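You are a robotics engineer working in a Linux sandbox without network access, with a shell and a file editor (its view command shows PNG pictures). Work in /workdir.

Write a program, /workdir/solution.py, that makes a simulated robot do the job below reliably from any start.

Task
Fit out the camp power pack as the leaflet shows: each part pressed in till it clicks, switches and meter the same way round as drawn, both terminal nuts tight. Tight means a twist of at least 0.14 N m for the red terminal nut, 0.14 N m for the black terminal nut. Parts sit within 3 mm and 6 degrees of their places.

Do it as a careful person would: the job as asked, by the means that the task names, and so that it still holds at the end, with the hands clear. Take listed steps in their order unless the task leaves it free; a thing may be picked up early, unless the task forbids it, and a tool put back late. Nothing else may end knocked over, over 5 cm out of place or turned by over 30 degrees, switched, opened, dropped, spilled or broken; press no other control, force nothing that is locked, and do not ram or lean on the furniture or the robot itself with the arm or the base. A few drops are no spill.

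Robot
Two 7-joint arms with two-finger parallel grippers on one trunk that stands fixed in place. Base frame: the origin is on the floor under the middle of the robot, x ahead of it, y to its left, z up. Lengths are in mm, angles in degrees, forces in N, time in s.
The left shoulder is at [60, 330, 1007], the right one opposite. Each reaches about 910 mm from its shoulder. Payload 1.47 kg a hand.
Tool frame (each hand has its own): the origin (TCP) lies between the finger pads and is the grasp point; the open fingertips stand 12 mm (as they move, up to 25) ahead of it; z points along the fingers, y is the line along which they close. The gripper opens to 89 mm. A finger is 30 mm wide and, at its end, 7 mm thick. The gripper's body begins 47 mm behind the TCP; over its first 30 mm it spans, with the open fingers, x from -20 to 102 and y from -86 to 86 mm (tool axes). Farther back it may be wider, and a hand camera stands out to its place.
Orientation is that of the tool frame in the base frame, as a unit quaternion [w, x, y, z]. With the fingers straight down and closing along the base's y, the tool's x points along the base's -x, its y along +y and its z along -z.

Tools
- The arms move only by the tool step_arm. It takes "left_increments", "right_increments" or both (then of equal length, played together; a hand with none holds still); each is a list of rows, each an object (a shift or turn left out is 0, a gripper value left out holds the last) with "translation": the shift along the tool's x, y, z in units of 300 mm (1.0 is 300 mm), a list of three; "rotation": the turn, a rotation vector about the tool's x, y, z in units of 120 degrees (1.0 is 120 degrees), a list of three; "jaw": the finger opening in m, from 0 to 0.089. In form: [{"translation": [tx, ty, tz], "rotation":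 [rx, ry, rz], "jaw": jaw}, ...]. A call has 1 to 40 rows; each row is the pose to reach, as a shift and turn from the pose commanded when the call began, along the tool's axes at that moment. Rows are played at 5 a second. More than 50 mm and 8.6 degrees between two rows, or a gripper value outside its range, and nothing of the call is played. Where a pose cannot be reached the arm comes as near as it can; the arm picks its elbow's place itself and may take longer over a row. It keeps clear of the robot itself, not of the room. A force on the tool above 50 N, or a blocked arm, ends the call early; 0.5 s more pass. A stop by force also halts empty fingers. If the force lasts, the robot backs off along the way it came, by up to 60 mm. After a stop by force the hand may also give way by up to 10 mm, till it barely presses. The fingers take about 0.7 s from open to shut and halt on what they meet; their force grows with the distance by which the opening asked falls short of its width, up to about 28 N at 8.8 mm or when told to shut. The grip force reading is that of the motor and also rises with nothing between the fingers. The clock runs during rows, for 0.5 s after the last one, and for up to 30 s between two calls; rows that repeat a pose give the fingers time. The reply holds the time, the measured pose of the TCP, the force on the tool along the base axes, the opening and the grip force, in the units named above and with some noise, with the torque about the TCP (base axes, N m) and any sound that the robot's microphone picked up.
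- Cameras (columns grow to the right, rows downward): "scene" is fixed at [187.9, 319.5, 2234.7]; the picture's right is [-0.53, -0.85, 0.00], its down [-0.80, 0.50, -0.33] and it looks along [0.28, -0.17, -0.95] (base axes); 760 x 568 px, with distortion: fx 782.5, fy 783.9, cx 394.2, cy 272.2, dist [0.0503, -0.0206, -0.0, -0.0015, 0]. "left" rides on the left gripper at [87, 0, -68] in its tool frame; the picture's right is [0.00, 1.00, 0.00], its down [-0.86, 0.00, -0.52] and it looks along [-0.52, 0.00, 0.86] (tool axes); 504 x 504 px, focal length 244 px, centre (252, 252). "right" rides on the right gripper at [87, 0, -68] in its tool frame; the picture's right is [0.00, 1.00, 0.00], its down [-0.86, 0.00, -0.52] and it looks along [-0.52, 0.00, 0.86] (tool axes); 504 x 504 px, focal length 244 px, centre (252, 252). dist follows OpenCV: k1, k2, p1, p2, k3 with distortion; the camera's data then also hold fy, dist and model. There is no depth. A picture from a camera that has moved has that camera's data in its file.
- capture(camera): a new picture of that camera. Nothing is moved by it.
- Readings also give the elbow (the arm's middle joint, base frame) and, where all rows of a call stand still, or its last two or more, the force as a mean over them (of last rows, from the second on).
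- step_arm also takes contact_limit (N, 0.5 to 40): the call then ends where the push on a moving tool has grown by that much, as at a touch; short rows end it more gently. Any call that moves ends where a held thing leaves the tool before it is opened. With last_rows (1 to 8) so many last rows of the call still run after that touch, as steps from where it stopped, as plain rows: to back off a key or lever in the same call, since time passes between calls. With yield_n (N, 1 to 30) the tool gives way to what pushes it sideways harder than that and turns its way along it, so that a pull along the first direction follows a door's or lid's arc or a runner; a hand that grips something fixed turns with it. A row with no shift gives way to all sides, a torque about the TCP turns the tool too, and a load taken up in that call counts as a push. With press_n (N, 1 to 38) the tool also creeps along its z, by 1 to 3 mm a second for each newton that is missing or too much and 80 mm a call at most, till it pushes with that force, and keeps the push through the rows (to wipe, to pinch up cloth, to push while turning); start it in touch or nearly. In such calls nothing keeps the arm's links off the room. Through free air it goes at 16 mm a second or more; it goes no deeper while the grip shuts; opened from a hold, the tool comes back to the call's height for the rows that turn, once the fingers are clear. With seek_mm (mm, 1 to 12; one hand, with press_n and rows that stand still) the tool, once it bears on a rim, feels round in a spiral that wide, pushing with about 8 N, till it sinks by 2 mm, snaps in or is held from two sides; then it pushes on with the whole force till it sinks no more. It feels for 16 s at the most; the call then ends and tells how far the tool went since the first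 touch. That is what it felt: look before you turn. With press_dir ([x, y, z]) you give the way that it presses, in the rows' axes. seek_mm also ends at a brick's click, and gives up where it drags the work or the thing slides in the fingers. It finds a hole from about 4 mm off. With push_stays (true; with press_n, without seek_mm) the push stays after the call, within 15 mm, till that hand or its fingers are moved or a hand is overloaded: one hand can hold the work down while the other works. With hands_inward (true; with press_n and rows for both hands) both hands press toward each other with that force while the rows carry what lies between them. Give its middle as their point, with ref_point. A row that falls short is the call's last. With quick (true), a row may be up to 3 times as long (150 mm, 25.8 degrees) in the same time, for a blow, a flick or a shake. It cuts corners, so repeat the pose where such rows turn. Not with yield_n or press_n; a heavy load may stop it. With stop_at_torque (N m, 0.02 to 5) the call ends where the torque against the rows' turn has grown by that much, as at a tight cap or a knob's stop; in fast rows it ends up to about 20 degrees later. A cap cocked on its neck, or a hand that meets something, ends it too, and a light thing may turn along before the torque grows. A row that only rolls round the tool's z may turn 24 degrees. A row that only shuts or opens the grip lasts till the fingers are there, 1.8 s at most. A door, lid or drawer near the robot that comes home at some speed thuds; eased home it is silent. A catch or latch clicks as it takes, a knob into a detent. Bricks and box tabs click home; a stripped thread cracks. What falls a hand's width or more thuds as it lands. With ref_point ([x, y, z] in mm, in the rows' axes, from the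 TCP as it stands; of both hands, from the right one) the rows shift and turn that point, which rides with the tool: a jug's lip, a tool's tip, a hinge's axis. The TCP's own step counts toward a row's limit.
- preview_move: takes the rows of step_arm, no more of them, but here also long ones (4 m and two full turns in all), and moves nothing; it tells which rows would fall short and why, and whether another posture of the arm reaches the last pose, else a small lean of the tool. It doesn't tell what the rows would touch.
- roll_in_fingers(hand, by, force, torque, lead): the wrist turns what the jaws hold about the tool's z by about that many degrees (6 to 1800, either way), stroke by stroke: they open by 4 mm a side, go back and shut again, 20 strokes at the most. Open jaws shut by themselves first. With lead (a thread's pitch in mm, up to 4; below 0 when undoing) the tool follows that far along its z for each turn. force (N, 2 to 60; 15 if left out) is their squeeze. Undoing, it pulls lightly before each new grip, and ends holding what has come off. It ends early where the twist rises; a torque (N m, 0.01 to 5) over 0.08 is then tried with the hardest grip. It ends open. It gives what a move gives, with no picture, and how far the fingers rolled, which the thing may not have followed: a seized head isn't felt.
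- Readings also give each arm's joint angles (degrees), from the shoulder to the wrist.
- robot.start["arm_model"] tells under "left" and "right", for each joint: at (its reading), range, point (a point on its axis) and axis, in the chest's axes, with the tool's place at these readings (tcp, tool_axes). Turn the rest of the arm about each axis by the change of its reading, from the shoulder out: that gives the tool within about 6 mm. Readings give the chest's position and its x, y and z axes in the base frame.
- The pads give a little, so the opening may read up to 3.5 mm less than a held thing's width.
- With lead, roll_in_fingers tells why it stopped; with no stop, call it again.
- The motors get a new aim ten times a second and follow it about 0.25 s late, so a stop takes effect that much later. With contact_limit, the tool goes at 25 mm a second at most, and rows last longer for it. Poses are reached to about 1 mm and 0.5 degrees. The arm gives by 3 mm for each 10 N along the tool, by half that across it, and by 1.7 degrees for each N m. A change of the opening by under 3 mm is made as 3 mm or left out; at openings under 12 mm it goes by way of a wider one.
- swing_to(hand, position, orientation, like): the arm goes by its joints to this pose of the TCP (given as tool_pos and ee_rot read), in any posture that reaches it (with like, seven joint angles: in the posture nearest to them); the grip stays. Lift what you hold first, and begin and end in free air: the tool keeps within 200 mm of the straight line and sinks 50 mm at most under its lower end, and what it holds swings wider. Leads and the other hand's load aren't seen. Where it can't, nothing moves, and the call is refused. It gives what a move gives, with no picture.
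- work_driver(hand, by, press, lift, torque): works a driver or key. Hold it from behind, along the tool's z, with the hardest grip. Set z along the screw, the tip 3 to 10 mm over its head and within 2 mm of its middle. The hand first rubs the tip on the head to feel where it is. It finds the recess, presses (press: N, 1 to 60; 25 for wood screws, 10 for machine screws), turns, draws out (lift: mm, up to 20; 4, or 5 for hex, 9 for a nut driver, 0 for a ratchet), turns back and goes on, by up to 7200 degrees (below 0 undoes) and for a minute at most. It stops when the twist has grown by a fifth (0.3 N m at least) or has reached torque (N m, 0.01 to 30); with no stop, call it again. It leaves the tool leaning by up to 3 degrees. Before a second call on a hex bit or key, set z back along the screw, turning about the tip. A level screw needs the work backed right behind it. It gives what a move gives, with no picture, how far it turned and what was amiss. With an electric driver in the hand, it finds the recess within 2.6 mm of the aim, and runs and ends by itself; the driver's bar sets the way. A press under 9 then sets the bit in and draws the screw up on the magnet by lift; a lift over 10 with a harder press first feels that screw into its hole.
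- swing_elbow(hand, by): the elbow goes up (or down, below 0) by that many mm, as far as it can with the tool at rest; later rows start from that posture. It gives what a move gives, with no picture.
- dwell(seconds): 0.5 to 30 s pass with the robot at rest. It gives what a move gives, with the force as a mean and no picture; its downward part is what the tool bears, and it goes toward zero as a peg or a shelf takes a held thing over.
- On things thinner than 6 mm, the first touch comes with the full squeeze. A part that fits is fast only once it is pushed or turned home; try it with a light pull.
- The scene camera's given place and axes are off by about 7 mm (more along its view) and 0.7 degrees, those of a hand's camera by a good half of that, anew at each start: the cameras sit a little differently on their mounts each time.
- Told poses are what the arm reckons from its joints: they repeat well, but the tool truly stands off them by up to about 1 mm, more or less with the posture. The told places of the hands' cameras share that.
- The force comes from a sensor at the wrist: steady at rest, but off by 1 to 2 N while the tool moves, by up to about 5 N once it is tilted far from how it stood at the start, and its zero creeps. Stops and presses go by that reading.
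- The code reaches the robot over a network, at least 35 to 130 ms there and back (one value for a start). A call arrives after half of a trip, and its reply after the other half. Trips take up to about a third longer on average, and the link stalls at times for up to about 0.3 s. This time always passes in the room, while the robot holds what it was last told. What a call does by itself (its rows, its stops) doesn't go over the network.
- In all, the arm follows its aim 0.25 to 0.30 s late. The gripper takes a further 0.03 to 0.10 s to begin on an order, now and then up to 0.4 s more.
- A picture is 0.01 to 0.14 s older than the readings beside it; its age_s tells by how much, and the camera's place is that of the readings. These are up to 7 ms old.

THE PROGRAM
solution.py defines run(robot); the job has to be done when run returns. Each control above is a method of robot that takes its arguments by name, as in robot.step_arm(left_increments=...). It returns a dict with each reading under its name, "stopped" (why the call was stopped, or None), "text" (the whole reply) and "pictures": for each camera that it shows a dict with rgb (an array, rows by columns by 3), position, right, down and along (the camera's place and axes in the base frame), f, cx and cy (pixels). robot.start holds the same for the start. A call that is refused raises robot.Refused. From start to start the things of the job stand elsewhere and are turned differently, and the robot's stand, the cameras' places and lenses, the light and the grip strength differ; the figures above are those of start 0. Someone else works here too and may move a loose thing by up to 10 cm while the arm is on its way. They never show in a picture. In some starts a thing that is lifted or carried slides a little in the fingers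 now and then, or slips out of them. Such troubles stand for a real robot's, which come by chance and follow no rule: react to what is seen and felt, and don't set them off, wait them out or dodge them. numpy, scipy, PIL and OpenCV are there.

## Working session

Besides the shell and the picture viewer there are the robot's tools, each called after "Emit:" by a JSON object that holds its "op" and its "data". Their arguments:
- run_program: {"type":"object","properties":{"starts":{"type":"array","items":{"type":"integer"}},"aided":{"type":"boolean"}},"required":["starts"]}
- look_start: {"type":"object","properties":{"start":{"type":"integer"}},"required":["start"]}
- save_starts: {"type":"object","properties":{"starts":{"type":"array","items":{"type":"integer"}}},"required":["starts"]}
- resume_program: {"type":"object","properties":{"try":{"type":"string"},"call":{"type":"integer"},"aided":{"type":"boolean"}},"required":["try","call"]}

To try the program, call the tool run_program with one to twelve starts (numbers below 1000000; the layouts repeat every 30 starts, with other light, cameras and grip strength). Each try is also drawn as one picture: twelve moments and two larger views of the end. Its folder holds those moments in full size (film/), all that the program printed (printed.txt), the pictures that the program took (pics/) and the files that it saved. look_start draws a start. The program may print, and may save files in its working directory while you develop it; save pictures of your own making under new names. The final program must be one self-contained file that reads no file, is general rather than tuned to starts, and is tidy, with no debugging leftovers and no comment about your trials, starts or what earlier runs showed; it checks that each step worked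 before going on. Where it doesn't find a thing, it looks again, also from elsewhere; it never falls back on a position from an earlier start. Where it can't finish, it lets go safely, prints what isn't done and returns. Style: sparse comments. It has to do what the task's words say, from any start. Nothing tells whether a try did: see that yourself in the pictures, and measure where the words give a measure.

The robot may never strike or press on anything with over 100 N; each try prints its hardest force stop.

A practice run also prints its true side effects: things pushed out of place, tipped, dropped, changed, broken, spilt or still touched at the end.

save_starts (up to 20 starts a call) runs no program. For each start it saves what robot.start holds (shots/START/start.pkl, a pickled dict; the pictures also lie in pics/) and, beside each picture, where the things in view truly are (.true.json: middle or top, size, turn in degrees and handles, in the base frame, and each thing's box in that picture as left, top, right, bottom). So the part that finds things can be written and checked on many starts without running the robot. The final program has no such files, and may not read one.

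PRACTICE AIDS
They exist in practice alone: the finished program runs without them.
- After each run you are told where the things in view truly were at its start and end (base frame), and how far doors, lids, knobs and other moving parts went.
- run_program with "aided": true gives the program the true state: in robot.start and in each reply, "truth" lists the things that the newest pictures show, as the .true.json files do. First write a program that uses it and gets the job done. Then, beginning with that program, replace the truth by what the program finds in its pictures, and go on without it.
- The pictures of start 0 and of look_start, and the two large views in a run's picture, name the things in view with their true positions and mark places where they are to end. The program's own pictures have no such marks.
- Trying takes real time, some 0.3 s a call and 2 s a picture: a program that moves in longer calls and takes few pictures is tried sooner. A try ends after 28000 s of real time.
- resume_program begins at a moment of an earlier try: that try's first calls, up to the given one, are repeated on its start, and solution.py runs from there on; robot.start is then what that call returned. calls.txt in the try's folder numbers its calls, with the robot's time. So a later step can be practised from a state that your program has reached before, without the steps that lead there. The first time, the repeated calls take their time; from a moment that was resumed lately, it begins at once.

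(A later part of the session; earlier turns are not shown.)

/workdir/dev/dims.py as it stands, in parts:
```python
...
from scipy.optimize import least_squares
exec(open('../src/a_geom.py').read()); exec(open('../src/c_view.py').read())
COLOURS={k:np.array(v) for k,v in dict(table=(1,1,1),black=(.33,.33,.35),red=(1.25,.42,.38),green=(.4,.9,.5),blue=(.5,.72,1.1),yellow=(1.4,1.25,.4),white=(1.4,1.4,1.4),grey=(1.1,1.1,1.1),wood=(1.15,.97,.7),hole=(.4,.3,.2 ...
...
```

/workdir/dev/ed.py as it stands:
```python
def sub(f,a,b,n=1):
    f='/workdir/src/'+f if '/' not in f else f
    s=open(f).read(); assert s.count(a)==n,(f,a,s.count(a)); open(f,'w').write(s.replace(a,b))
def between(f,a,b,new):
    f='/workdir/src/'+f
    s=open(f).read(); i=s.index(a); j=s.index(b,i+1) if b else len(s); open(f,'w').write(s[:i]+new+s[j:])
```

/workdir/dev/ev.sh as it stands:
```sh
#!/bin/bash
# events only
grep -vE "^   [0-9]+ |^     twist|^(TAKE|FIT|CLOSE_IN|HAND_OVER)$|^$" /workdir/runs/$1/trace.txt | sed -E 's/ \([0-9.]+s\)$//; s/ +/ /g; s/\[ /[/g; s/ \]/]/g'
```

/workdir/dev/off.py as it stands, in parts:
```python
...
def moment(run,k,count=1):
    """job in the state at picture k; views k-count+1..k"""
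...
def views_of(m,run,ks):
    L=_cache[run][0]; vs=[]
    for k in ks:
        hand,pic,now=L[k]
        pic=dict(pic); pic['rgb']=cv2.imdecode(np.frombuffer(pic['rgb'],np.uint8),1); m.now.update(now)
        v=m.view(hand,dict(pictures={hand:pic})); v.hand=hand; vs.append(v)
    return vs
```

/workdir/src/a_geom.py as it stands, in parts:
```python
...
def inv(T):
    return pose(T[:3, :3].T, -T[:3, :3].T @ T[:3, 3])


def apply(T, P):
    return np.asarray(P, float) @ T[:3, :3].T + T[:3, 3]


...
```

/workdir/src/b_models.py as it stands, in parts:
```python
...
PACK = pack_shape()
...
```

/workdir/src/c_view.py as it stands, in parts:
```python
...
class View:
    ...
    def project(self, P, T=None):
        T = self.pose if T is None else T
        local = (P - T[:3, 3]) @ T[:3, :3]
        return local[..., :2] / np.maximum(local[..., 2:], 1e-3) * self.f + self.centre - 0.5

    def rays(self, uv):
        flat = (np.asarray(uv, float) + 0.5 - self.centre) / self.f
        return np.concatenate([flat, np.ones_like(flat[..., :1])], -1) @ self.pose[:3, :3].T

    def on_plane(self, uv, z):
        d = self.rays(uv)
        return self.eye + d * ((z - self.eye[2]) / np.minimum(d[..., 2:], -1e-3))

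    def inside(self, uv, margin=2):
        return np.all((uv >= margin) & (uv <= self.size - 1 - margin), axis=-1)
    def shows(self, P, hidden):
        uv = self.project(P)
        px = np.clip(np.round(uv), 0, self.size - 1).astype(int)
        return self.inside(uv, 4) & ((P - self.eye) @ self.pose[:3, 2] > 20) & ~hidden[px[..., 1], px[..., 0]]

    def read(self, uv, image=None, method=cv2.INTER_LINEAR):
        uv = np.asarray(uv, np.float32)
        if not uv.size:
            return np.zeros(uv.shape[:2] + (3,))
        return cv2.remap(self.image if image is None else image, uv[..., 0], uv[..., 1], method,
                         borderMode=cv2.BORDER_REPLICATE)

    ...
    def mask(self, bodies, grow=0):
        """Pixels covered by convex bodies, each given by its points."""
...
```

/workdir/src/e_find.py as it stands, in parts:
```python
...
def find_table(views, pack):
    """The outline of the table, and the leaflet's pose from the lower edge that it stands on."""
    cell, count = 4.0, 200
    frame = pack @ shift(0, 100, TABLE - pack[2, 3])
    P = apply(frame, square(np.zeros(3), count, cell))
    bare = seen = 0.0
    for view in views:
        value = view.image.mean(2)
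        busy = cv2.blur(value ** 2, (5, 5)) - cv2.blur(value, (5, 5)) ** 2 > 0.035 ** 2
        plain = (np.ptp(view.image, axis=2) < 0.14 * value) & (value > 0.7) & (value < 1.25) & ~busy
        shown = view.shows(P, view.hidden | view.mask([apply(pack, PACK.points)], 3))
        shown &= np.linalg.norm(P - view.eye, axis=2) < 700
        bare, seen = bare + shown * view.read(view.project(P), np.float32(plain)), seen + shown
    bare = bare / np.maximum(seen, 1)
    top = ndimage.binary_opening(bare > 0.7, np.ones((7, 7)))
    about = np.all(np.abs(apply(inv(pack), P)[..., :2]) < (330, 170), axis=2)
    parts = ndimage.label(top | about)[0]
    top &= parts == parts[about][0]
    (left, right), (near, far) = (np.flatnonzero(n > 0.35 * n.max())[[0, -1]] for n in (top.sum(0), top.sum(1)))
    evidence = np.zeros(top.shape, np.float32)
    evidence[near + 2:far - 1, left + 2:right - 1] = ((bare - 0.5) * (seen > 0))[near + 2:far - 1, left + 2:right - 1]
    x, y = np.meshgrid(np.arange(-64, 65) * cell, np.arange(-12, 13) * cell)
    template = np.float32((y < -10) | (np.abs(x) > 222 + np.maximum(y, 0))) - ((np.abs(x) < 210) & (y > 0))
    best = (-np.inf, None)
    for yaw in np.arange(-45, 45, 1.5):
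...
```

```bash
cd /workdir/dev && export OMP_NUM_THREADS=1 OPENBLAS_NUM_THREADS=1 && cat > /tmp/e1.py <<'E'
from ed import *
sub('e_find.py','''        value = view.image.mean(2)
        busy = cv2.blur(value ** 2, (5, 5)) - cv2.blur(value, (5, 5)) ** 2 > 0.035 ** 2
        plain = (np.ptp(view.image, axis=2) < 0.14 * value) & (value > 0.7) & (value < 1.25) & ~busy
        shown = view.shows(P, view.hidden | view.mask([apply(pack, PACK.points)], 3))
        shown &= np.linalg.norm(P - view.eye, axis=2) < 700
''','''        shown = view.shows(P, view.hidden | view.mask([apply(pack, PACK.points)], 3))
        shown &= np.linalg.norm(P - view.eye, axis=2) < 700
        image = view.image / np.median(np.append(view.read(view.project(P))[shown & alongside], 1.0))
        value = image.mean(2)
        busy = cv2.blur(value ** 2, (5, 5)) - cv2.blur(value, (5, 5)) ** 2 > 0.035 ** 2
        plain = (np.ptp(image, axis=2) < 0.14 * value) & (value > 0.7) & (value < 1.25) & ~busy
''')
sub('e_find.py','''    bare = seen = 0.0
    for view in views:
''','''    about, alongside = (np.all(np.abs(apply(inv(pack), P)[..., :2]) < (x, 170), axis=2) for x in (330, 560))
    bare = seen = 0.0
    for view in views:
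''')
sub('e_find.py','''    about = np.all(np.abs(apply(inv(pack), P)[..., :2]) < (330, 170), axis=2)
    parts''','''    parts''')
sub('c_view.py','''    def on_plane(self, uv, z):
        d = self.rays(uv)
        return self.eye + d * ((z - self.eye[2]) / np.minimum(d[..., 2:], -1e-3))

''','')
E
PYTHONPATH=. python /tmp/e1.py; grep -l on_plane *.py ../src/*.py
cat > t_table.py <<'E'
from off import *; from off import _cache
for run in sys.argv[1:]:
    m,_=moment(run,22); w=m.world
    vs=views_of(m,run,range(20))
    table,leaf,score=find_table(vs,w.pack)
    print(run,np.round(apply(inv(w.pack),w.table)[[0,2],:2]).ravel(),'->',np.round(apply(inv(w.pack),table)[[0,2],:2]).ravel(),'leaflet moved',np.round(leaf[:3,3]-w.leaflet[:3,3],1),round(score,2),flush=True)
E
R=($(ls ../runs | grep -E "^0(29|30|31)")); python t_table.py ${R[@]:0:14} > /tmp/a.txt & python t_table.py ${R[@]:14} > /tmp/b.txt; wait; cat /tmp/a.txt /tmp/b.txt
```

```text
029_start30 [-644. -208.  644.  404.] -> [-644. -208.  644.  404.] leaflet moved [0.1 0.  0.3] 0.88
029_start31 [-644. -208.  644.  384.] -> [-644. -208.  644.  384.] leaflet moved [ 0.  -0.   0.1] 0.7
029_start32 [-644. -208.  644.  420.] -> [-644. -208.  644.  420.] leaflet moved [-0.  -0.1  0.1] 0.79
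029_start33 [-644. -208.  644.  396.] -> [-644. -208.  644.  396.] leaflet moved [-0.   0.1  0. ] 0.83
029_start35 [-644. -208.  644.  404.] -> [-644. -208.  644.  404.] leaflet moved [-0.   0.   0.1] 0.88
029_start36 [-644. -208.  644.  392.] -> [-644. -208.  644.  392.] leaflet moved [-0.   0.1  0. ] 0.8
029_start51 [-644. -208.  644.  404.] -> [-644. -208.  644.  408.] leaflet moved [-0.1  0.   0.4] 0.87
029_start53 [-644. -208.  644.  420.] -> [-644. -208.  644.  420.] leaflet moved [ 0.2  0.1 -0.3] 0.75
029_start54 [-644. -208.  644.  404.] -> [-644. -208.  644.  404.] leaflet moved [ 0.   0.1 -0.2] 0.68
029_start55 [-644. -208.  644.  408.] -> [-644. -208.  644.  408.] leaflet moved [-0.  -0.1  0.1] 0.8
030_start37 [-644. -208.  644.  400.] -> [-644. -208.  644.  400.] leaflet moved [-0.  -0.1  0.2] 0.82
030_start38 [-644. -208.  644.  384.] -> [-644. -208.  644.  384.] leaflet moved [ 0.1  0.3 -0.3] 0.75
030_start39 [-644. -208.  644.  392.] -> [-644. -208.  644.  392.] leaflet moved [-0.  -0.1 -0. ] 0.85
030_start40 [-644. -208.  644.  424.] -> [-644. -208.  644.  424.] leaflet moved [ 0.   0.1 -0. ] 0.74
030_start41 [-644. -208.  648.  416.] -> [-644. -208.  648.  416.] leaflet moved [ 0.  -0.1  0. ] 0.85
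030_start42 [-640. -208.  644.  416.] -> [-644. -208.  644.  416.] leaflet moved [ 0.   0.3 -0.1] 0.78
030_start43 [-644. -208.  644.  412.] -> [-644. -208.  644.  412.] leaflet moved [ 0. -0. -0.] 0.77
030_start44 [-644. -208.  644.  396.] -> [-644. -208.  644.  396.] leaflet moved [-0.  -0.1  0.1] 0.69
030_start45 [-644. -209.  644.  411.] -> [-644. -208.  644.  412.] leaflet moved [ 0.2  0.1 -0.3] 0.72
030_start46 [-644. -208.  644.  396.] -> [-644. -208.  644.  396.] leaflet moved [ 0.  -0.1  0. ] 0.8
031_start1 [-644. -208.  644.  392.] -> [-644. -208.  644.  392.] leaflet moved [-0.  -0.   0.1] 0.77
031_start10 [-644. -208.  644.  404.] -> [-644. -208.  644.  424.] leaflet moved [ 0.  -0.  -0.1] 0.76
031_start14 [-644. -208.  644.  396.] -> [-644. -208.  644.  396.] leaflet moved [ 0.  -0.1  0.2] 0.73
031_start17 [-644. -208.  644.  376.] -> [-644. -208.  644.  376.] leaflet moved [ 0.  -0.  -0.2] 0.76
031_start3 [-384. -208.  644.  340.] -> [-644. -208.  644.  400.] leaflet moved [-0.  -0.   0.1] 0.78
031_start4 [-644. -208.  644.  400.] -> [-644. -208.  644.  400.] leaflet moved [ 0.   0.1 -0. ] 0.82
031_start6 [-644. -208.  644.  408.] -> [-644. -208.  644.  408.] leaflet moved [-0.1 -0.   0.2] 0.8
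031_start8 [-644. -208.  644.  392.] -> [-644. -208.  644.  392.] leaflet moved [-0.1  0.1  0.3] 0.78
```

```bash
cd /workdir && cat dev/x_cov.py src/x_cov.py 2>/dev/null; for n in 3 8; do echo "=== $n"; bash dev/ev.sh 031_start$n | awk '/^STEP 18/{f=1} f' | cut -c1-200 | head -50; done
```

```text
def _tumble(m, kind, colour):
    hand = m.fetch(kind, colour)
    hold = m.held[hand]
    spots, cost = m.free_spots(hold.thing)
    cost = cost + m.far_from(hand, spots) + 3 * ramp(m.world.within(spots), 220, 120)
    spot = spots[np.argmin(cost)]
    m.travel(hand, pose(tool_axes(heading(spot - m.arms[hand].shoulder), RNG.uniform(25, 45)), (*spot[:2], 830)))
    note("FAULT tumble")
    m.jaws(hand, hold.width + 8)
    m.jaws(hand, hold.width - 12)
    with contextlib.suppress(Trouble):
        m.check(hand, m.now)
    m.recover()


def _on_side(m):
    global head_grasps
    cover = m.candidates(COVER, "clear")[0]
    cover.pose = cover.pose @ OVERTURNED
    real = head_grasps
    hand = m.fetch(COVER, "clear")
    head_grasps = lambda kind: [bite(box(28, 42, (0, 24), "paint", (x, 0)), s * EZ, -EY, [], 0) for x in (-81, 81) for s in (1, -1)]
    m.head_costs = lambda hand, kind: np.zeros(4)
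    try:
        m.hand_over(hand)
    finally:
        head_grasps = real
        del m.head_costs
        m.known = {}
    hand = other(hand)
    m.held[hand].rest = COVER.rests[1]
    thing = m.held[hand].thing
    m.set_aside(hand)
    note("FAULT side", thing.middle.round())
    if thing in m.world.things:
        m.world.things.remove(thing)
    m.fallen.append((thing, thing.middle + (20, 20, 100)))
    m.recover()


def _run(robot):
    global RNG
    RNG = np.random.default_rng(int(np.abs(robot.start["left_joint angles"]).sum() * 10))
    job = Job(robot)
    job.survey()
    for k in (4, 5, 13, 16, 18):
        job.aim_at(*STEPS[k][2:])
        try:
            if k in (4, 5):
                _tumble(job, *STEPS[k][:2])
            if k == 18 and RNG.random() < 0.6:
                _on_side(job)
            elif k == 18:
                note("FAULT flip")
                cover = job.candidates(COVER, "clear")[0]
                cover.pose = cover.pose @ OVERTURNED
        except Trouble as e:
            note("SETUP FAILED", e)
            job.recover()
        job.step(*STEPS[k])
    job.finish()
=== 3
STEP 18 clear cover call 428 t=714
PLAN 16.8 clear cover right SLIDE drag [703. 28. 752.] by [39. -10. 0.]
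LOOK_AT
CONFIRM* clear cover True fit 0.58 moved [-0.6 -1.4] 0.2
PLAN 16.8 clear cover right SLIDE drag [702. 27. 752.] by [39. -10. 0.]
SLIDE
LOOK_AT
CONFIRM* clear cover True fit 0.14 moved [-2.8 1.4] 6.2
PLAN 15.0 clear cover left at [739. 18. 752.] lean 13 w42 o49 snug=False to [684. 225. 764.]
CONFIRM* clear cover True fit 0.16 moved [-0.1 0.6] 0.5
LAY_DOWN
LOCATE 0 [0.1 0.1 -0.1] [0. -0.1 -0.1]
CONFIRM* clear cover True fit 0.17 moved [-0.3 1.8] 0.4
PLAN 2.6 clear cover left at [684. 227. 752.] lean 10 w42 o56 snug=True to None
CONFIRM* clear cover True fit 0.20 moved [-0.4 -1.3] 1.0
REFUSED swing_to it found no way there; nothing moved
LOCATE 0 [0.9 -0.2 0.2] [-0.1 0.4 0.4]
LOCATE 0 [-1.4 -0.7 2.8] [0.1 0.2 -0.7]
PACK 0.80 [0.3 0.6 -0.8] [-0. 0. -0.2]
LOCATE 0 [-0.3 0.1 1.] [-0. -0.9 -0.2]
PRESSED False 8N h=18.6
WRIGGLE
PRESSED False 7N h=18.5
SEEK False
SEATED False False err [4.1 2.2 18.8] [0. -0.2 -3.1] F=2
PULL_OUT True
TROUBLE in fit: the clear cover does not go into its place
RECOVER
SET_ASIDE
LAY_DOWN
LOCATE 0 [0.5 -0. 0.8] [0. -0.3 0.1]
CONFIRM* clear cover True fit 0.43 moved [0.6 -0.5] 0.4
PLAN 2.4 clear cover left at [399. -354. 752.] lean 10 w42 o56 snug=True to None
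CONFIRM* clear cover False GONE fit 0.43 moved [0. 0.] 0.0
SEARCH clear cover
LOOK_AT
DISCOVER 17 
STOCK missing [('fuse', 'yellow'), ('fuse', 'yellow')]
PLAN 0.9 clear cover right at [398. -360. 752.] lean 0 w42 o56 snug=True to None
CONFIRM* clear cover True fit 0.43 moved [1. 6.2] 0.8
PACK 0.82 [0. 0.6 -0.4] [-0. 0. -0.1]
LOCATE 0 [0.4 -0.1 0.5] [-0. 0.8 0.2]
PRESSED False 8N h=15.2
WRIGGLE
PRESSED False 7N h=14.8
SEEK False
SEATED False False err [1. 2.9 15.6] [0.7 -0.7 -0.7] F=1
PULL_OUT True
TROUBLE in fit: the clear cover does not go into its place
RECOVER
=== 8
STEP 18 clear cover call 315 t=532
PLAN 2.7 clear cover left at [578. 234. 752.] lean 10 w42 o56 snug=True to None
CONFIRM* clear cover True fit 0.52 moved [0.4 0.3] 0.0
LOCATE 0 [0.5 0. 0.1] [-0. 0.5 0.]
LOCATE 0 [0.8 -0.8 0.5] [-0.2 -0. -1.]
PACK 0.83 [0.8 -1.1 0.3] [0. -0. 0.]
LOCATE 0 [-0.4 0. 0.2] [-0. 0.7 -0.1]
PRESSED False 6N h=12.7
WRIGGLE
PRESSED False 7N h=12.1
SEEK False
PRESSED False 7N h=11.0
PRESSED False 27N h=9.0
SEEK False
SEATED True False err [-6.1 -9.2 9.7] [0.1 -0.5 1.1] F=-0
PUSH_HOME
PRESSED False 44N 
TROUBLE in fit: the clear cover is not home
RECOVER
GATHER [('clear cover', array([392., -47., 825.]))]
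FIND_PACK_AGAIN
PACK 0.66 [-0.1 -1.3 -0.1] [-0. -0. -0.]
PACK 0.66 [-0.1 -1.3 -0.1] [-0. -0. 0.]
LOOK_AT
LOOK_AT
RETAKE
TROUBLE in retake: the fingers met something on their way to the clear cover
TROUBLE in gather: the fingers met something on their way to the clear cover
RECOVER
SEARCH clear cover
DISCOVER 17 
STOCK missing [('cover', 'clear')]
LOOK_AT
LOOK_AT
DISCOVER 17 
STOCK missing [('cover', 'clear')]
LOOK_AT
LOOK_AT
SEARCH clear cover
DISCOVER 17 
STOCK missing [('cover', 'clear')]
LOOK_AT
LOOK_AT
DISCOVER 17 
STOCK missing [('cover', 'clear')]
LOOK_AT
LOOK_AT
TROUBLE in close_in: the clear cover is not to be seen
TROUBLE in step: the clear cover is not to be seen
GAVE UP Traceback (most recent call last):
```

```bash
cd /workdir && cat src/l_fit.py
```

```text
# ---------------------------------------------------------------- fitting

PITCH, TIGHT = 1.25, 0.25
GENTLE, FIRM, HARD = (6, 8), (12, 15, 19, 22, 25, 28, 28), (12, 20, 26, 31, 35, 39, 42, 44, 44)


class Fitter(Handler):
    """Presses parts in and screws nuts on."""

    def hover(self, hand):
        """Brings the held part just over its place; returns its pose when fitted, and the nut's stroke."""
        hold, world = self.held[hand], self.world
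        kind = hold.thing.kind
        for _ in range(3):
            for short in (0, 3, 7):
                q, cost, strokes = (a[0] for a in self.seating(hand, kind, [inv(hold.pose)], [hold.width], short))
                if np.isfinite(cost.min()):
                    break
            else:
                raise Trouble(f"the {hold.thing} cannot be fitted the way it is held")
            seats = self.site @ shift(z=-kind.sink) @ symmetries(kind)
            above = shift(z=kind.sink + mouth(kind) + 14) @ seats @ inv(hold.pose)
            way = np.argmin(cost + self.detour(hand, world.pack @ above) / 3)
            self.travel(hand, world.pack @ above[way], q[way])
            view = self.picture(hand)
            self.check(hand, self.now)
            pack, fit = self.sight_pack(view, world.pack)
            if fit < 0.3 or gap(pack, world.pack)[0] > 4:
                self.find_pack_again()
                continue
            if self.has_slid(hand, view):
                raise Trouble(f"the {hold.thing} slid in the fingers")
            before = hold.pose
            self.locate(hand, view, "face")
            if kind in (USB, METER) and not self.read_marks(hand, view):
                raise Trouble(f"the marks on the {hold.thing} are not to be seen")
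            if np.all(np.array(gap(before, hold.pose)) < (3, 4)):
                self.go(hand, pack @ shift(z=kind.sink + mouth(kind) + 5) @ seats[way] @ inv(hold.pose), 40)
                self.zero[hand] = self.force(hand)
                return pack @ seats[way], strokes[way]
        raise Trouble(f"the {hold.thing} could not be lined up with its place")

    def find_pack_again(self):
        """Looks at the pack from above with a free hand, in case it has been moved."""
        world = self.world
        hand = self.onlooker(world.pack[:3, 3])
        view = self.look(hand, world.pack[:3, 3], 400, heading(world.pack[:3, 3] - self.arms[hand].shoulder) + SIDES)
        self.park(hand)
        found = [self.sight_pack(view, T) for T in (world.pack, find_pack([view])[0])] if view else []
        pack, fit = max(found, key=lambda f: f[1], default=(None, 0.0))
        if fit < 0.3:
            raise Trouble("the pack is not to be seen")
        for thing in world.things:
            if thing.fitted:
                thing.pose = pack @ inv(world.pack) @ thing.pose
        world.pack, self.known = pack, {}

    def height(self, hand, seat):
        """How far the held part stands over its seat."""
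        return (self.tool(hand) @ self.held[hand].pose - seat)[2, 3]

    def press(self, hand, forces, depth):
        """Pushes down ever harder, till it clicks or the tool has sunk by `depth`; returns the force borne."""
        floor, borne = self.tool(hand)[2, 3] - depth, 0.0
        if self.load(hand)[2] < 3.5:
            self.lower(hand, depth)
        for force in forces:
            if self.clicked or self.tool(hand)[2, 3] < floor + 0.5:
                break
            self.bear(hand, force)
            borne = self.load(hand)[2]
            if not self.clicked and borne < 0.4 * force:
                self.unload(hand)
                self.lower(hand, max(1.0, self.tool(hand)[2, 3] - floor))
        return borne

    def seek(self, hand):
        """Feels round for the hole; True if the tool sank."""
        self.unload(hand)
        before, down = self.tool(hand), -self.tool(hand)[2, :3]
        self.check(hand, self.play(hand, [before] * 5, press_n=9, seek_mm=5, press_dir=down.tolist()))
        self.unload(hand)
        return (before - self.tool(hand))[2, 3] > 1.8

    def wriggle(self, hand, seat):
        """Rocks the held part about on its place under a light push, so that a far end drops in."""
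        self.unload(hand)
        tool, moves = self.tool(hand), ((2, 0, 0), (-2, 0, 0), (0, 1.2, 0), (0, -1.2, 0), (0, 0, 1), (0, 0, -1), (0, 0, 0))
        poses = [seat @ pose(rot(EZ, turn), (x, y, 0)) @ inv(seat) @ tool for x, y, turn in moves for _ in range(4)]
        self.check(hand, self.play(hand, poses, press_n=8, press_dir=(-tool[2, :3]).tolist()))
        self.unload(hand)

    def fit(self, hand):
        """Fits the held part and makes sure of it."""
        self.park(other(hand))
        hold, thing = self.held[hand], self.held[hand].thing
        seat, stroke = self.hover(hand)
        self.clicked = False
        went_in = self.screw_on(hand, seat, stroke) if thing.kind is NUT else self.press_in(hand, seat)
        if not went_in and thing.kind is COVER and self.height(hand, seat) > 12:
            hold.pose, hold.rest = hold.pose @ OVERTURNED, COVER.rests[2]
        if not went_in and self.pull_out(hand):
            raise Trouble(f"the {thing} does not go into its place")
        self.secure(hand, seat, went_in)

    def secure(self, hand, seat, tight, fast=False):
        """Lets go of a part that stands in its place, and sees that it is home."""
        self.unload(hand)
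        thing = self.let_go(hand, 9)
        thing.pose = seat
        self.fallen.append((thing, seat[:3, 3]))
        self.rise(hand, 50)
        if thing.kind is NUT:
            home = tight and self.sits_low(hand, thing)
        else:
            home = self.clicked or self.push_home(hand, thing) or fast and self.sits_low(hand, thing)
        if not home:
            raise Trouble(f"the {thing} is not home")
        self.fallen.pop()
        thing.fitted = True
        self.world.things.append(thing)

    def square_up(self, hand, seat):
        """Turns a round part that stands in its hole the way it is drawn."""
        self.unload(hand)
        self.read_marks(hand, self.picture(hand))
        T = self.tool(hand) @ self.held[hand].pose
        turn = wrap(heading(seat[:3, 0]) - heading(T[:3, 0]))
        if 1 < abs(turn) < 20:
            self.check(hand, self.line(hand, T @ pose(rot(EZ, turn)) @ inv(self.held[hand].pose), hold=1))

    def press_in(self, hand, seat):
        """Presses the held part in, feeling for the hole where it bears on a rim; True if it went in."""
        kind, stuck = self.held[hand].thing.kind, False
        rim = kind.sink + mouth(kind) - 1.5
        for attempt in range(6):
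            self.press(hand, GENTLE, self.height(hand, seat) + 2.5)
            firmly = stuck or self.height(hand, seat) < 8.5
            if firmly and not self.clicked:
                if kind in (USB, METER):
                    self.square_up(hand, seat)
                self.press(hand, FIRM, self.height(hand, seat) + 2.5)
            if self.clicked:
                break
            if kind is COVER and attempt == 0:
                self.wriggle(hand, seat)
                continue
            stuck = self.height(hand, seat) < 3 or not self.seek(hand)
            if stuck and (firmly or self.height(hand, seat) > rim):
                break
        return self.clicked or self.height(hand, seat) < min(rim, 10.5)

    def push_home(self, hand, thing):
        """Presses on a part that stands in its place with the shut fingertips; True if it clicks."""
        R = self.tool(hand)[:3, :3]
        top = apply(thing.pose, (0, 0, thing.kind.shape.hi[2]))
        self.jaws(hand, 0)
        self.go(hand, pose(R, top - lowest(hand_blocks(0.0)[:2], R) + 16 * EZ), 60)
        self.zero[hand] = self.force(hand)
        self.press(hand, HARD, 28)
        self.unload(hand)
        self.rise(hand, 40)
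        return self.clicked

    def retake(self, thing):
        """Grips a part that stands in its place and lays it aside; if it is fast, finishes it off and returns True."""
        kind = thing.kind
        hand = min(HANDS, key=lambda h: self.head_costs(h, kind).min())
        grasp = head_grasps(kind)[np.argmin(self.head_costs(hand, kind))]
        q, cost, strokes = (a[0] for a in self.seating(hand, kind, [grasp.pose], [grasp.width]))
        way = np.argmin(cost)
        thing.pose = seat = self.world.pack @ self.site @ shift(z=-kind.sink) @ symmetries(kind)[way]
        self.park(other(hand))
        self.park(hand)
        self.open_to(hand, grasp.width + 10)
        self.travel(hand, seat @ grasp.pose @ shift(z=-STAND_OFF), q[way])
        in_hand = self.grip(hand, thing, Grasp(grasp.pose, grasp.width, 0.0, False))
        self.held[hand], self.clicked = Hold(thing, in_hand, self.opening(hand), pose()), False
        if self.pull_out(hand):
            self.set_aside(hand)
            return False
        self.secure(hand, seat, kind is NUT and self.tighten(hand, seat, strokes[way]), fast=True)
        return True

    def sits_low(self, hand, thing):
        """False if a picture shows that a part stands proud of its place."""
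        view, shape, screens = self.picture(hand), thing.kind.shape, self.screens()

        def outlines(T):
            return [Outline(view, shape, T, thing.colour, ground="face", screens=screens)]

        poses = [refine(outlines, shape, shift(z=z) @ thing.pose, (0.3, 0.3, 2, 0.5, 0.5, 2), (3, 2, 1.5)) for z in (0, 3, 6)]
        fit, proud = max((support(outlines(T)), (T - thing.pose)[2, 3]) for T in poses)
        return fit < 0.4 or proud < 3.5

    def twist(self, hand, axis):
        """The torque on the tool about an upright axis."""
        lever = (self.tool(hand)[:3, 3] - axis) / 1000
        return self.now[hand + "_wrist_torque"][2] + np.cross(lever, self.load(hand))[2]

    def screw_on(self, hand, seat, stroke):
        """Sets the held nut on its stud and tightens it; True once it is tight."""
        self.press(hand, (4, 5, 5), self.height(hand, seat) - 3)
        if self.height(hand, seat) > 9.5:
            self.seek(hand)
            self.press(hand, (4, 4), 6)
        return 3.5 < self.height(hand, seat) < 9.5 and self.tighten(hand, seat, stroke)

    def tighten(self, hand, seat, stroke):
        """Turns the held nut stroke by stroke; True once it is tight."""
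        hold, start, above = self.held[hand], self.tool(hand), max(self.height(hand, seat), 0)
        axis = (start @ hold.pose)[:3, 3]

        def about(degrees):
            return shift(*axis) @ pose(rot(EZ, degrees)) @ shift(*-axis)

        def arc(T, first, last, step=8):
            return [about(a) @ T for a in np.linspace(first, last, int(np.ceil(abs(last - first) / step)) + 1)[1:]]

        total, stopped, free = 0.0, False, 0.0
        while total < 3600:
            self.bear(hand, 3.0)
            if stopped:
                for _ in range(int(min(stroke, 60) // 3)):
                    self.check(hand, self.play(hand, arc(self.tool(hand), 0, -3), hold=2))
                    if self.twist(hand, axis) - free > TIGHT:
                        return True
                stopped = self.twist(hand, axis) - free > 0.1
                if self.twist(hand, axis) - free > 0.17:
                    return True
            else:
                reply = self.play(hand, arc(self.tool(hand), 0, -stroke), stop_at_torque=0.12)
                self.check(hand, reply)
                stopped = bool(reply["stopped"])
            turned = (heading(start[:3, 1]) - heading(self.tool(hand)[:3, 1]) + 20) % 360 - 20
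            total += max(turned, 20)
            self.unload(hand, 5.0)
            self.jaws(hand, hold.width + 9)
            back = arc(shift(z=-min(above, total / 360 * PITCH)) @ start, -max(turned, 1), 0, 15)
            self.play(hand, back, hold=1, quick=True)
            self.zero[hand] = self.force(hand)
            free = self.twist(hand, axis)
            self.jaws(hand, hold.width - 12)
        return False
```

```bash
cd /workdir && for n in 1 4 6 14 3 8 17 10; do echo "=== $n"; bash dev/ev.sh 031_start$n | awk '/FAULT (side|flip)|SETUP/{f=1} f' | grep -E "FAULT|SETUP|STEP|PLAN|SEATED|TROUBLE|HAND|GAVE" | cut -c1-120 | head -$([ $n = 10 ] && echo 45 || echo 14); done; grep -n "COVER" src/b_models.py src/f_grasp.py src/i_plan.py src/k_hands.py
```

```text
=== 1
SETUP FAILED no free way
STEP 18 clear cover call 426 t=728
PLAN 4.0 clear cover right at [435. 235. 761.] lean 0 w24 o38 snug=True to None
SEATED False False err [-5.5 11.8 12.6] [-0.2 -0.3 0.4] F=0
TROUBLE in fit: the clear cover does not go into its place
PLAN 2.6 clear cover left at [438. 239. 752.] lean 10 w42 o56 snug=True to None
PLAN 5.0 clear cover left at [497. 239. 752.] lean 10 w42 o56 snug=True to None
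PLAN 2.7 clear cover left at [433. 238. 752.] lean 10 w42 o56 snug=True to None
PLAN 5.8 clear cover right at [363. 239. 752.] lean 10 w42 o56 snug=True to None
PLAN 5.7 clear cover left at [436. 239. 752.] lean 10 w42 o56 snug=True to None
PLAN 5.8 clear cover right at [366. 239. 752.] lean 10 w42 o56 snug=True to None
PLAN 5.7 clear cover left at [438. 239. 752.] lean 10 w42 o56 snug=True to None
PLAN 5.8 clear cover right at [367. 239. 752.] lean 10 w42 o56 snug=True to None
TROUBLE in close_in: the clear cover is not where it seemed to be
=== 4
FAULT flip
STEP 18 clear cover call 428 t=742
PLAN 2.9 clear cover left at [631. 122. 752.] lean 10 w42 o56 snug=True to None
SEATED False False err [3.6 -6.6 17.7] [0.4 -0.3 -0.1] F=0
TROUBLE in fit: the clear cover does not go into its place
PLAN 2.6 clear cover left at [605. 106. 752.] lean 10 w42 o56 snug=True to None
SEATED True True err [5.8 -0.1 -2.8] [-0.2 0.8 0.2] F=-0
=== 6
FAULT side [409. -274. 761.]
STEP 18 clear cover call 369 t=620
PLAN 4.3 clear cover right at [409. -274. 761.] lean 0 w24 o38 snug=True to None
SEATED True True err [1.2 0.4 1.5] [0. 0.5 0.1] F=16
=== 14
FAULT flip
STEP 18 clear cover call 327 t=535
PLAN 2.5 clear cover right at [476. 221. 752.] lean 10 w42 o56 snug=True to None
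SEATED False False err [2.7 4.1 17.9] [-0.1 -0.3 0.1] F=2
TROUBLE in fit: the clear cover does not go into its place
PLAN 2.8 clear cover left at [455. 185. 752.] lean 10 w42 o56 snug=True to None
SEATED True True err [-0.3 0.3 3.8] [0.2 0.6 0.] F=11
=== 3
FAULT flip
STEP 18 clear cover call 428 t=714
PLAN 16.8 clear cover right SLIDE drag [703. 28. 752.] by [39. -10. 0.]
PLAN 16.8 clear cover right SLIDE drag [702. 27. 752.] by [39. -10. 0.]
PLAN 15.0 clear cover left at [739. 18. 752.] lean 13 w42 o49 snug=False to [684. 225. 764.]
PLAN 2.6 clear cover left at [684. 227. 752.] lean 10 w42 o56 snug=True to None
SEATED False False err [4.1 2.2 18.8] [0. -0.2 -3.1] F=2
TROUBLE in fit: the clear cover does not go into its place
PLAN 2.4 clear cover left at [399. -354. 752.] lean 10 w42 o56 snug=True to None
PLAN 0.9 clear cover right at [398. -360. 752.] lean 0 w42 o56 snug=True to None
SEATED False False err [1. 2.9 15.6] [0.7 -0.7 -0.7] F=1
TROUBLE in fit: the clear cover does not go into its place
PLAN 2.5 clear cover left at [399. -353. 752.] lean 10 w42 o56 snug=True to None
PLAN 1.0 clear cover right at [397. -352. 752.] lean 0 w42 o56 snug=True to None
=== 8
FAULT flip
STEP 18 clear cover call 315 t=532
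PLAN 2.7 clear cover left at [578. 234. 752.] lean 10 w42 o56 snug=True to None
SEATED True False err [-6.1 -9.2 9.7] [0.1 -0.5 1.1] F=-0
TROUBLE in fit: the clear cover is not home
TROUBLE in retake: the fingers met something on their way to the clear cover
TROUBLE in gather: the fingers met something on their way to the clear cover
TROUBLE in close_in: the clear cover is not to be seen
TROUBLE in step: the clear cover is not to be seen
GAVE UP Traceback (most recent call last):
=== 17
FAULT flip
STEP 18 clear cover call 392 t=692
PLAN 2.5 clear cover left at [652. 247. 752.] lean 10 w42 o56 snug=True to None
SEATED True False err [4.3 -9.3 7.9] [0.6 -0.6 -0.] F=3
TROUBLE in fit: the clear cover is not home
TROUBLE in retake: the fingers met something on their way to the clear cover
TROUBLE in gather: the fingers met something on their way to the clear cover
TROUBLE in close_in: the clear cover is not to be seen
TROUBLE in step: the clear cover is not to be seen
GAVE UP Traceback (most recent call last):
=== 10
FAULT side [513. -274. 761.]
STEP 18 clear cover call 379 t=611
PLAN 4.0 clear cover right at [511. -275. 761.] lean 0 w24 o38 snug=True to None
TROUBLE in take: the clear cover slipped out of the fingers
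PLAN 4.1 clear cover right at [509. -274. 761.] lean 0 w24 o38 snug=True to None
PLAN 12.4 clear cover right SLIDE drag [558. -301. 761.] by [28. -28. 0.]
PLAN 12.4 clear cover right SLIDE drag [557. -301. 761.] by [28. -28. 0.]
PLAN 12.4 clear cover right SLIDE drag [583. -328. 761.] by [40. -0. -0.]
PLAN 12.4 clear cover right SLIDE drag [583. -328. 761.] by [40. -0. -0.]
PLAN 12.4 clear cover right SLIDE drag [623. -328. 761.] by [-40. 0. 0.]
PLAN 12.4 clear cover right SLIDE drag [623. -328. 761.] by [-40. 0. 0.]
PLAN 12.4 clear cover right SLIDE drag [584. -328. 761.] by [40. -0. -0.]
PLAN 12.4 clear cover right SLIDE drag [584. -328. 761.] by [40. -0. -0.]
PLAN 12.4 clear cover right SLIDE drag [586. -328. 761.] by [-39. 10. 0.]
PLAN 12.4 clear cover right SLIDE drag [586. -328. 761.] by [-39. 10. 0.]
PLAN 12.7 clear cover right SLIDE drag [549. -318. 761.] by [-39. 10. 0.]
PLAN 12.6 clear cover right SLIDE drag [549. -318. 761.] by [-39. 10. 0.]
PLAN 12.6 clear cover right SLIDE drag [513. -308. 761.] by [-35. 20. -0.]
PLAN 12.6 clear cover right SLIDE drag [513. -307. 761.] by [-35. 20. -0.]
PLAN 12.5 clear cover right SLIDE drag [480. -288. 761.] by [-35. 20. -0.]
PLAN 12.5 clear cover right SLIDE drag [480. -288. 761.] by [-35. 20. -0.]
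PLAN 12.6 clear cover right SLIDE drag [447. -268. 761.] by [-0. -40. 0.]
PLAN 12.6 clear cover right SLIDE drag [447. -268. 761.] by [-0. -40. 0.]
PLAN 12.6 clear cover right SLIDE drag [447. -304. 761.] by [0. 40. -0.]
PLAN 12.6 clear cover right SLIDE drag [448. -303. 761.] by [0. 40. -0.]
PLAN 0.7 clear cover right at [447. -263. 752.] lean 0 w42 o56 snug=True to None
SEATED False False err [-6.8 -6.6 19.8] [0.5 -0.4 -0.1] F=-0
TROUBLE in fit: the clear cover does not go into its place
PLAN 3.1 clear cover right at [448. -241. 752.] lean 10 w42 o56 snug=True to None
SEATED True False err [-0.2 -0.4 0.5] [-0.1 0.1 0.] F=27
TROUBLE in fit: the clear cover is not home
PLAN 5.7 clear cover left at [542. 72. 844.] lean 5 w42 o56 snug=True to [705. 238. 740.]
PLAN 9.4 clear cover left at [546. 1. 841.] lean 20 w24 o38 snug=False to [705. 250. 761.]
PLAN 9.2 clear cover left at [552. 7. 831.] lean 2 w24 o38 snug=False to [705. 250. 761.]
PLAN inf None None 
PLAN inf None None 
PLAN 14.7 green fuse left SLIDE drag [466. -54. 745.] by [-0. -200. 0.]
PLAN inf None None 
PLAN inf None None 
PLAN 15.0 green fuse left SLIDE drag [466. -53. 745.] by [-0. -200. 0.]
PLAN inf None None 
PLAN inf None None 
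TROUBLE in close_in: there is no way to take the clear cover
PLAN inf None None 
PLAN inf None None 
src/b_models.py:59:COVER = Kind("cover", [box(190, 42, (0, 24), "paint")], [-EZ, EY, EZ], 2, (0, 6.0), (0, 10.0))
src/b_models.py:68:COVER.ways = [(rest, yaw) for rest, yaw in COVER.ways if rest < 2 and yaw < 180]
src/b_models.py:78:         + [(COVER, "clear", -52.5, -62), (KEY, "red", 115, -62)])
src/b_models.py:96:        elif kind is not COVER:
src/f_grasp.py:69:    walls = [(up, (kind.shape.points @ up).min() + 1.7)] + [(-EZ, -kind.foot[1])] * (by_foot and kind is not COVER)
src/f_grasp.py:70:    if kind is COVER and by_foot:
src/f_grasp.py:94:    top, long = P[:, 2].max(), kind is COVER
src/i_plan.py:14:    return {NUT: 17.0, COVER: 17.0}.get(kind, 0.0)
src/i_plan.py:87:        X = np.array([pose(R, spot + 80 * (kind is COVER) * EZ) for spot in spots for R in turns])
src/i_plan.py:89:        if kind is COVER:
src/i_plan.py:206:        wanted = 25 + thing.kind.radius * (1.0 if thing.kind is not COVER else 0.6)
src/i_plan.py:285:        sides = heading(thing.pose[:3, 0]) + (np.array([-12, 0, 12]) if thing.kind is COVER else np.arange(0, 180, 30))
src/i_plan.py:301:        spot = top.mean(0) + 50 * (thing.kind is COVER) * (way @ thing.pose[:3, 0]) * thing.pose[:3, 0]
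src/i_plan.py:325:        covers = [t for t in self.world.loose() if t.kind is COVER]
src/i_plan.py:334:        stick, havens = moved(COVER.shape.blocks, inv(STICK.pose)), self.havens(thing)[:40]
src/i_plan.py:335:        means = ["drag"] if thing.kind is COVER else ["drag", "push", "stick"]
src/i_plan.py:364:            near = [t for t in self.world.loose() if t not in things and t.kind not in (RACK, BLOCK, COVER)
src/k_hands.py:137:                self.fetch(COVER, "clear")
```

```bash
cd /workdir && cat src/b_models.py
```

```text
# ---------------------------------------------------------------- the kit

TABLE, PACK_HEIGHT = 740.0, 85.0

# Colours as multiples of the table's; "paint" stands for the colour of the single part.
COLOURS = {name: np.array(rgb) for name, rgb in dict(
    table=(1, 1, 1), face=(0.85, 0.85, 0.9), black=(0.33, 0.33, 0.35), white=(1.4, 1.4, 1.4),
    grey=(1.1, 1.1, 1.1), red=(1.25, 0.42, 0.38), green=(0.38, 0.87, 0.47), blue=(0.52, 0.73, 1.1),
    yellow=(1.4, 1.25, 0.4), orange=(1.4, 0.85, 0.4), wood=(1.15, 0.97, 0.7), hole=(0.42, 0.28, 0.24),
    glass=(0.55, 0.52, 0.52), brass=(1.3, 1.1, 0.35), clear=(0.95, 1.0, 1.05), case=(0.8, 0.38, 0.22), paper=(1.3, 1.28, 1.28)).items()}


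class Kind:
    """A kind of thing, its z axis as when fitted.

    `downs`: rough directions that may point down at rest. `turns`: how many ways round look
    alike (0: any). `foot` and `head`: the solid to grip at either end, and the height that
    the pads must stay under or over. `sink`: depth of its lower end under the pack's face.
    """

    def __init__(self, name, solids, downs, turns, foot=None, head=None, sink=0.0):
        self.name, self.shape, self.turns = name, Shape(solids), turns
        self.foot, self.head, self.sink = foot, head, sink
        facets = ConvexHull(self.shape.points).equations
        self.rests = []
        for down in downs:
            facet = facets[np.argmax(facets[:, :3] @ unit(down))]
            R = Rotation.align_vectors([-EZ], [facet[:3]])[0].as_matrix()
            middle = R @ self.shape.middle
            self.rests.append(pose(R, (-middle[0], -middle[1], -facet[3])))
        self.usual = sum(abs(rest[2, 0]) > 0.9 for rest in self.rests[:2]) if abs(self.rests[0][2, 0]) > 0.9 else 1
        self.radius = float(np.linalg.norm(self.shape.points - self.shape.middle, axis=1).max())
        self.ways = [(k, yaw) for k, rest in enumerate(self.rests)
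                     for yaw in np.arange(0, 360 / (turns or 360) if abs(rest[2, 2]) > 0.99 else 360,
                                          15 if self.radius < 50 else 5)]


def outlet(name, turns, marks):
    solids = [disc(28, (0, 17), "paint", chamfer=(1.2, 0)), disc(36, (17, 29), "paint", chamfer=(0, 1))]
    return Kind(name, solids + marks, [-EZ, (1, 0, -0.25), EZ], turns, (0, 15.0), (1, 19.0), 16.5)


NUT = Kind("nut", [disc(28, (0, 18), "paint"), disc(10.5, 18, "hole")],
           [-EZ, EX], 0, (0, 15.0), (0, 4.0), -5.0)
LIGHTER = outlet("lighter outlet", 0, [disc(23.2, 29, "white"), disc(20.7, 29.05, "black")])
USB = outlet("USB outlet", 2, [box(11.6, 4, 29, "black", (0, y)) for y in (-5, 5)])
METER = outlet("volt meter", 1, [box(24, 11, 29, "glass", (0, 4.8))])
SWITCH = Kind("switch", [box(18, 26, (0, 17), "black", chamfer=(1.2, 0)), box(24, 32, (17, 26), "black"),
                         box(17, 24, (26, 29.5), "paint"), box(10, 3.5, 29.5, "white", (0, 7.5))],
              [(1, 0, -0.19), (-1, 0, -0.19), -EZ, (0, 1, -0.19), (0, -1, -0.19), EZ],
              1, (0, 15.0), (1, 18.7), 16.0)
RELAY = Kind("relay", [box(22, 22, (0, 12), "black", chamfer=(1.2, 0)), box(28, 28, (12, 37), "paint")],
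             [EX, -EZ, EZ], 4, (1, 22.0), (1, 26.0), 11.6)
FUSE = Kind("fuse", [box(9, 29, (12, 34), "paint", chamfer=(1.3, 0))]
            + [box(0.9, 8, (0, 12), "white", (0, y)) for y in (-8, 8)],
            [EX, EY, EZ, -EZ], 2, (0, 21.5), (0, 25.0), 18.0)
COVER = Kind("cover", [box(190, 42, (0, 24), "paint")], [-EZ, EY, EZ], 2, (0, 6.0), (0, 10.0))
KEY = Kind("key", [disc(14, (0, 17), "paint", chamfer=(1.2, 0)), disc(24, (17, 21), "paint"),
                   box(33.5, 7.6, (21, 41), "paint", chamfer=(0.8, 0.8))],
           [(0, 1, 0.4), EX, EZ, -EZ], 2, (0, 15.0), (2, 25.0), 17.0)
RACK = Kind("rack", [box(240, 56, (0, 22), "paint")]
            + [box(11, 31, 22, "hole", (x, 0)) for x in range(-100, 101, 40)], [-EZ], 2)
BLOCK = Kind("block", [box(50, 50, (0, 24), "paint"), disc(16, 24, "hole")], [-EZ], 4)

# Which side of the clear cover is the open one does not show; that is found by touch.
COVER.ways = [(rest, yaw) for rest, yaw in COVER.ways if rest < 2 and yaw < 180]
OVERTURNED = pose(rot(EX, 180), (0, 0, 24))

# The leaflet's steps in order: kind, colour, and place on the pack's face.
STEPS = ([(NUT, "red", 75, 68), (NUT, "black", 135, 68), (LIGHTER, "black", -130, 68),
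          (LIGHTER, "black", -80, 68), (USB, "blue", -30, 68), (METER, "white", 20, 68)]
         + [(SWITCH, c, -130 + 45 * k, 6) for k, c in enumerate(("blue", "yellow", "green", "red"))]
         + [(RELAY, "grey", 60, 6), (RELAY, "grey", 115, 6)]
         + [(FUSE, c, -130 + 31 * k, -62)
            for k, c in enumerate(("yellow", "yellow", "green", "orange", "red", "blue"))]
         + [(COVER, "clear", -52.5, -62), (KEY, "red", 115, -62)])


def pack_shape():
    """The empty pack; its origin is the middle of its face, x runs along the rows."""
    solids = [box(320, 200, (-PACK_HEIGHT, 0), "face")]
    solids += [disc(6, 0, "white", (x, y)) for x in (-154.4, 154.4) for y in (-94.2, 94.2)]
    solids += [box(195, 3, (0, 5), "black", (-52.5, -62 + y)) for y in (-23.6, 23.6)]
    solids += [box(3, 44.2, (0, 5), "black", (-52.5 + x, -62)) for x in (-96, 96)]
    for kind, colour, x, y in STEPS:
        if kind is NUT:
            solids += [disc(28, (0, 5), colour, (x, y)), disc(8, (5, 17), "brass", (x, y), (0, 1))]
        elif kind is SWITCH:
            solids += [box(18.7, 26.7, 0, "hole", (x, y)), box(22, 5, 0, colour, (x, y - 21))]
        elif kind is RELAY:
            solids += [box(22.7, 22.7, 0, "black", (x, y))]
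        elif kind is FUSE:
            solids += [box(9.65, 29.6, 0, "hole", (x, y)), box(6, 7, 0, colour, (x - 11, y - 32.7))]
        elif kind is not COVER:
            solids += [disc(14.7 if kind is KEY else 28.7, 0, "hole", (x, y))]
    return Shape(solids, 2.5)


PACK = pack_shape()

# The leaflet on its stand; the origin is the middle of its lower edge.
LEAFLET = Shape([box(420, 297, (-3, 0), "paper", (0, 148.5))], 6.0)
LEAFLET_SLOPE = 60.0
```

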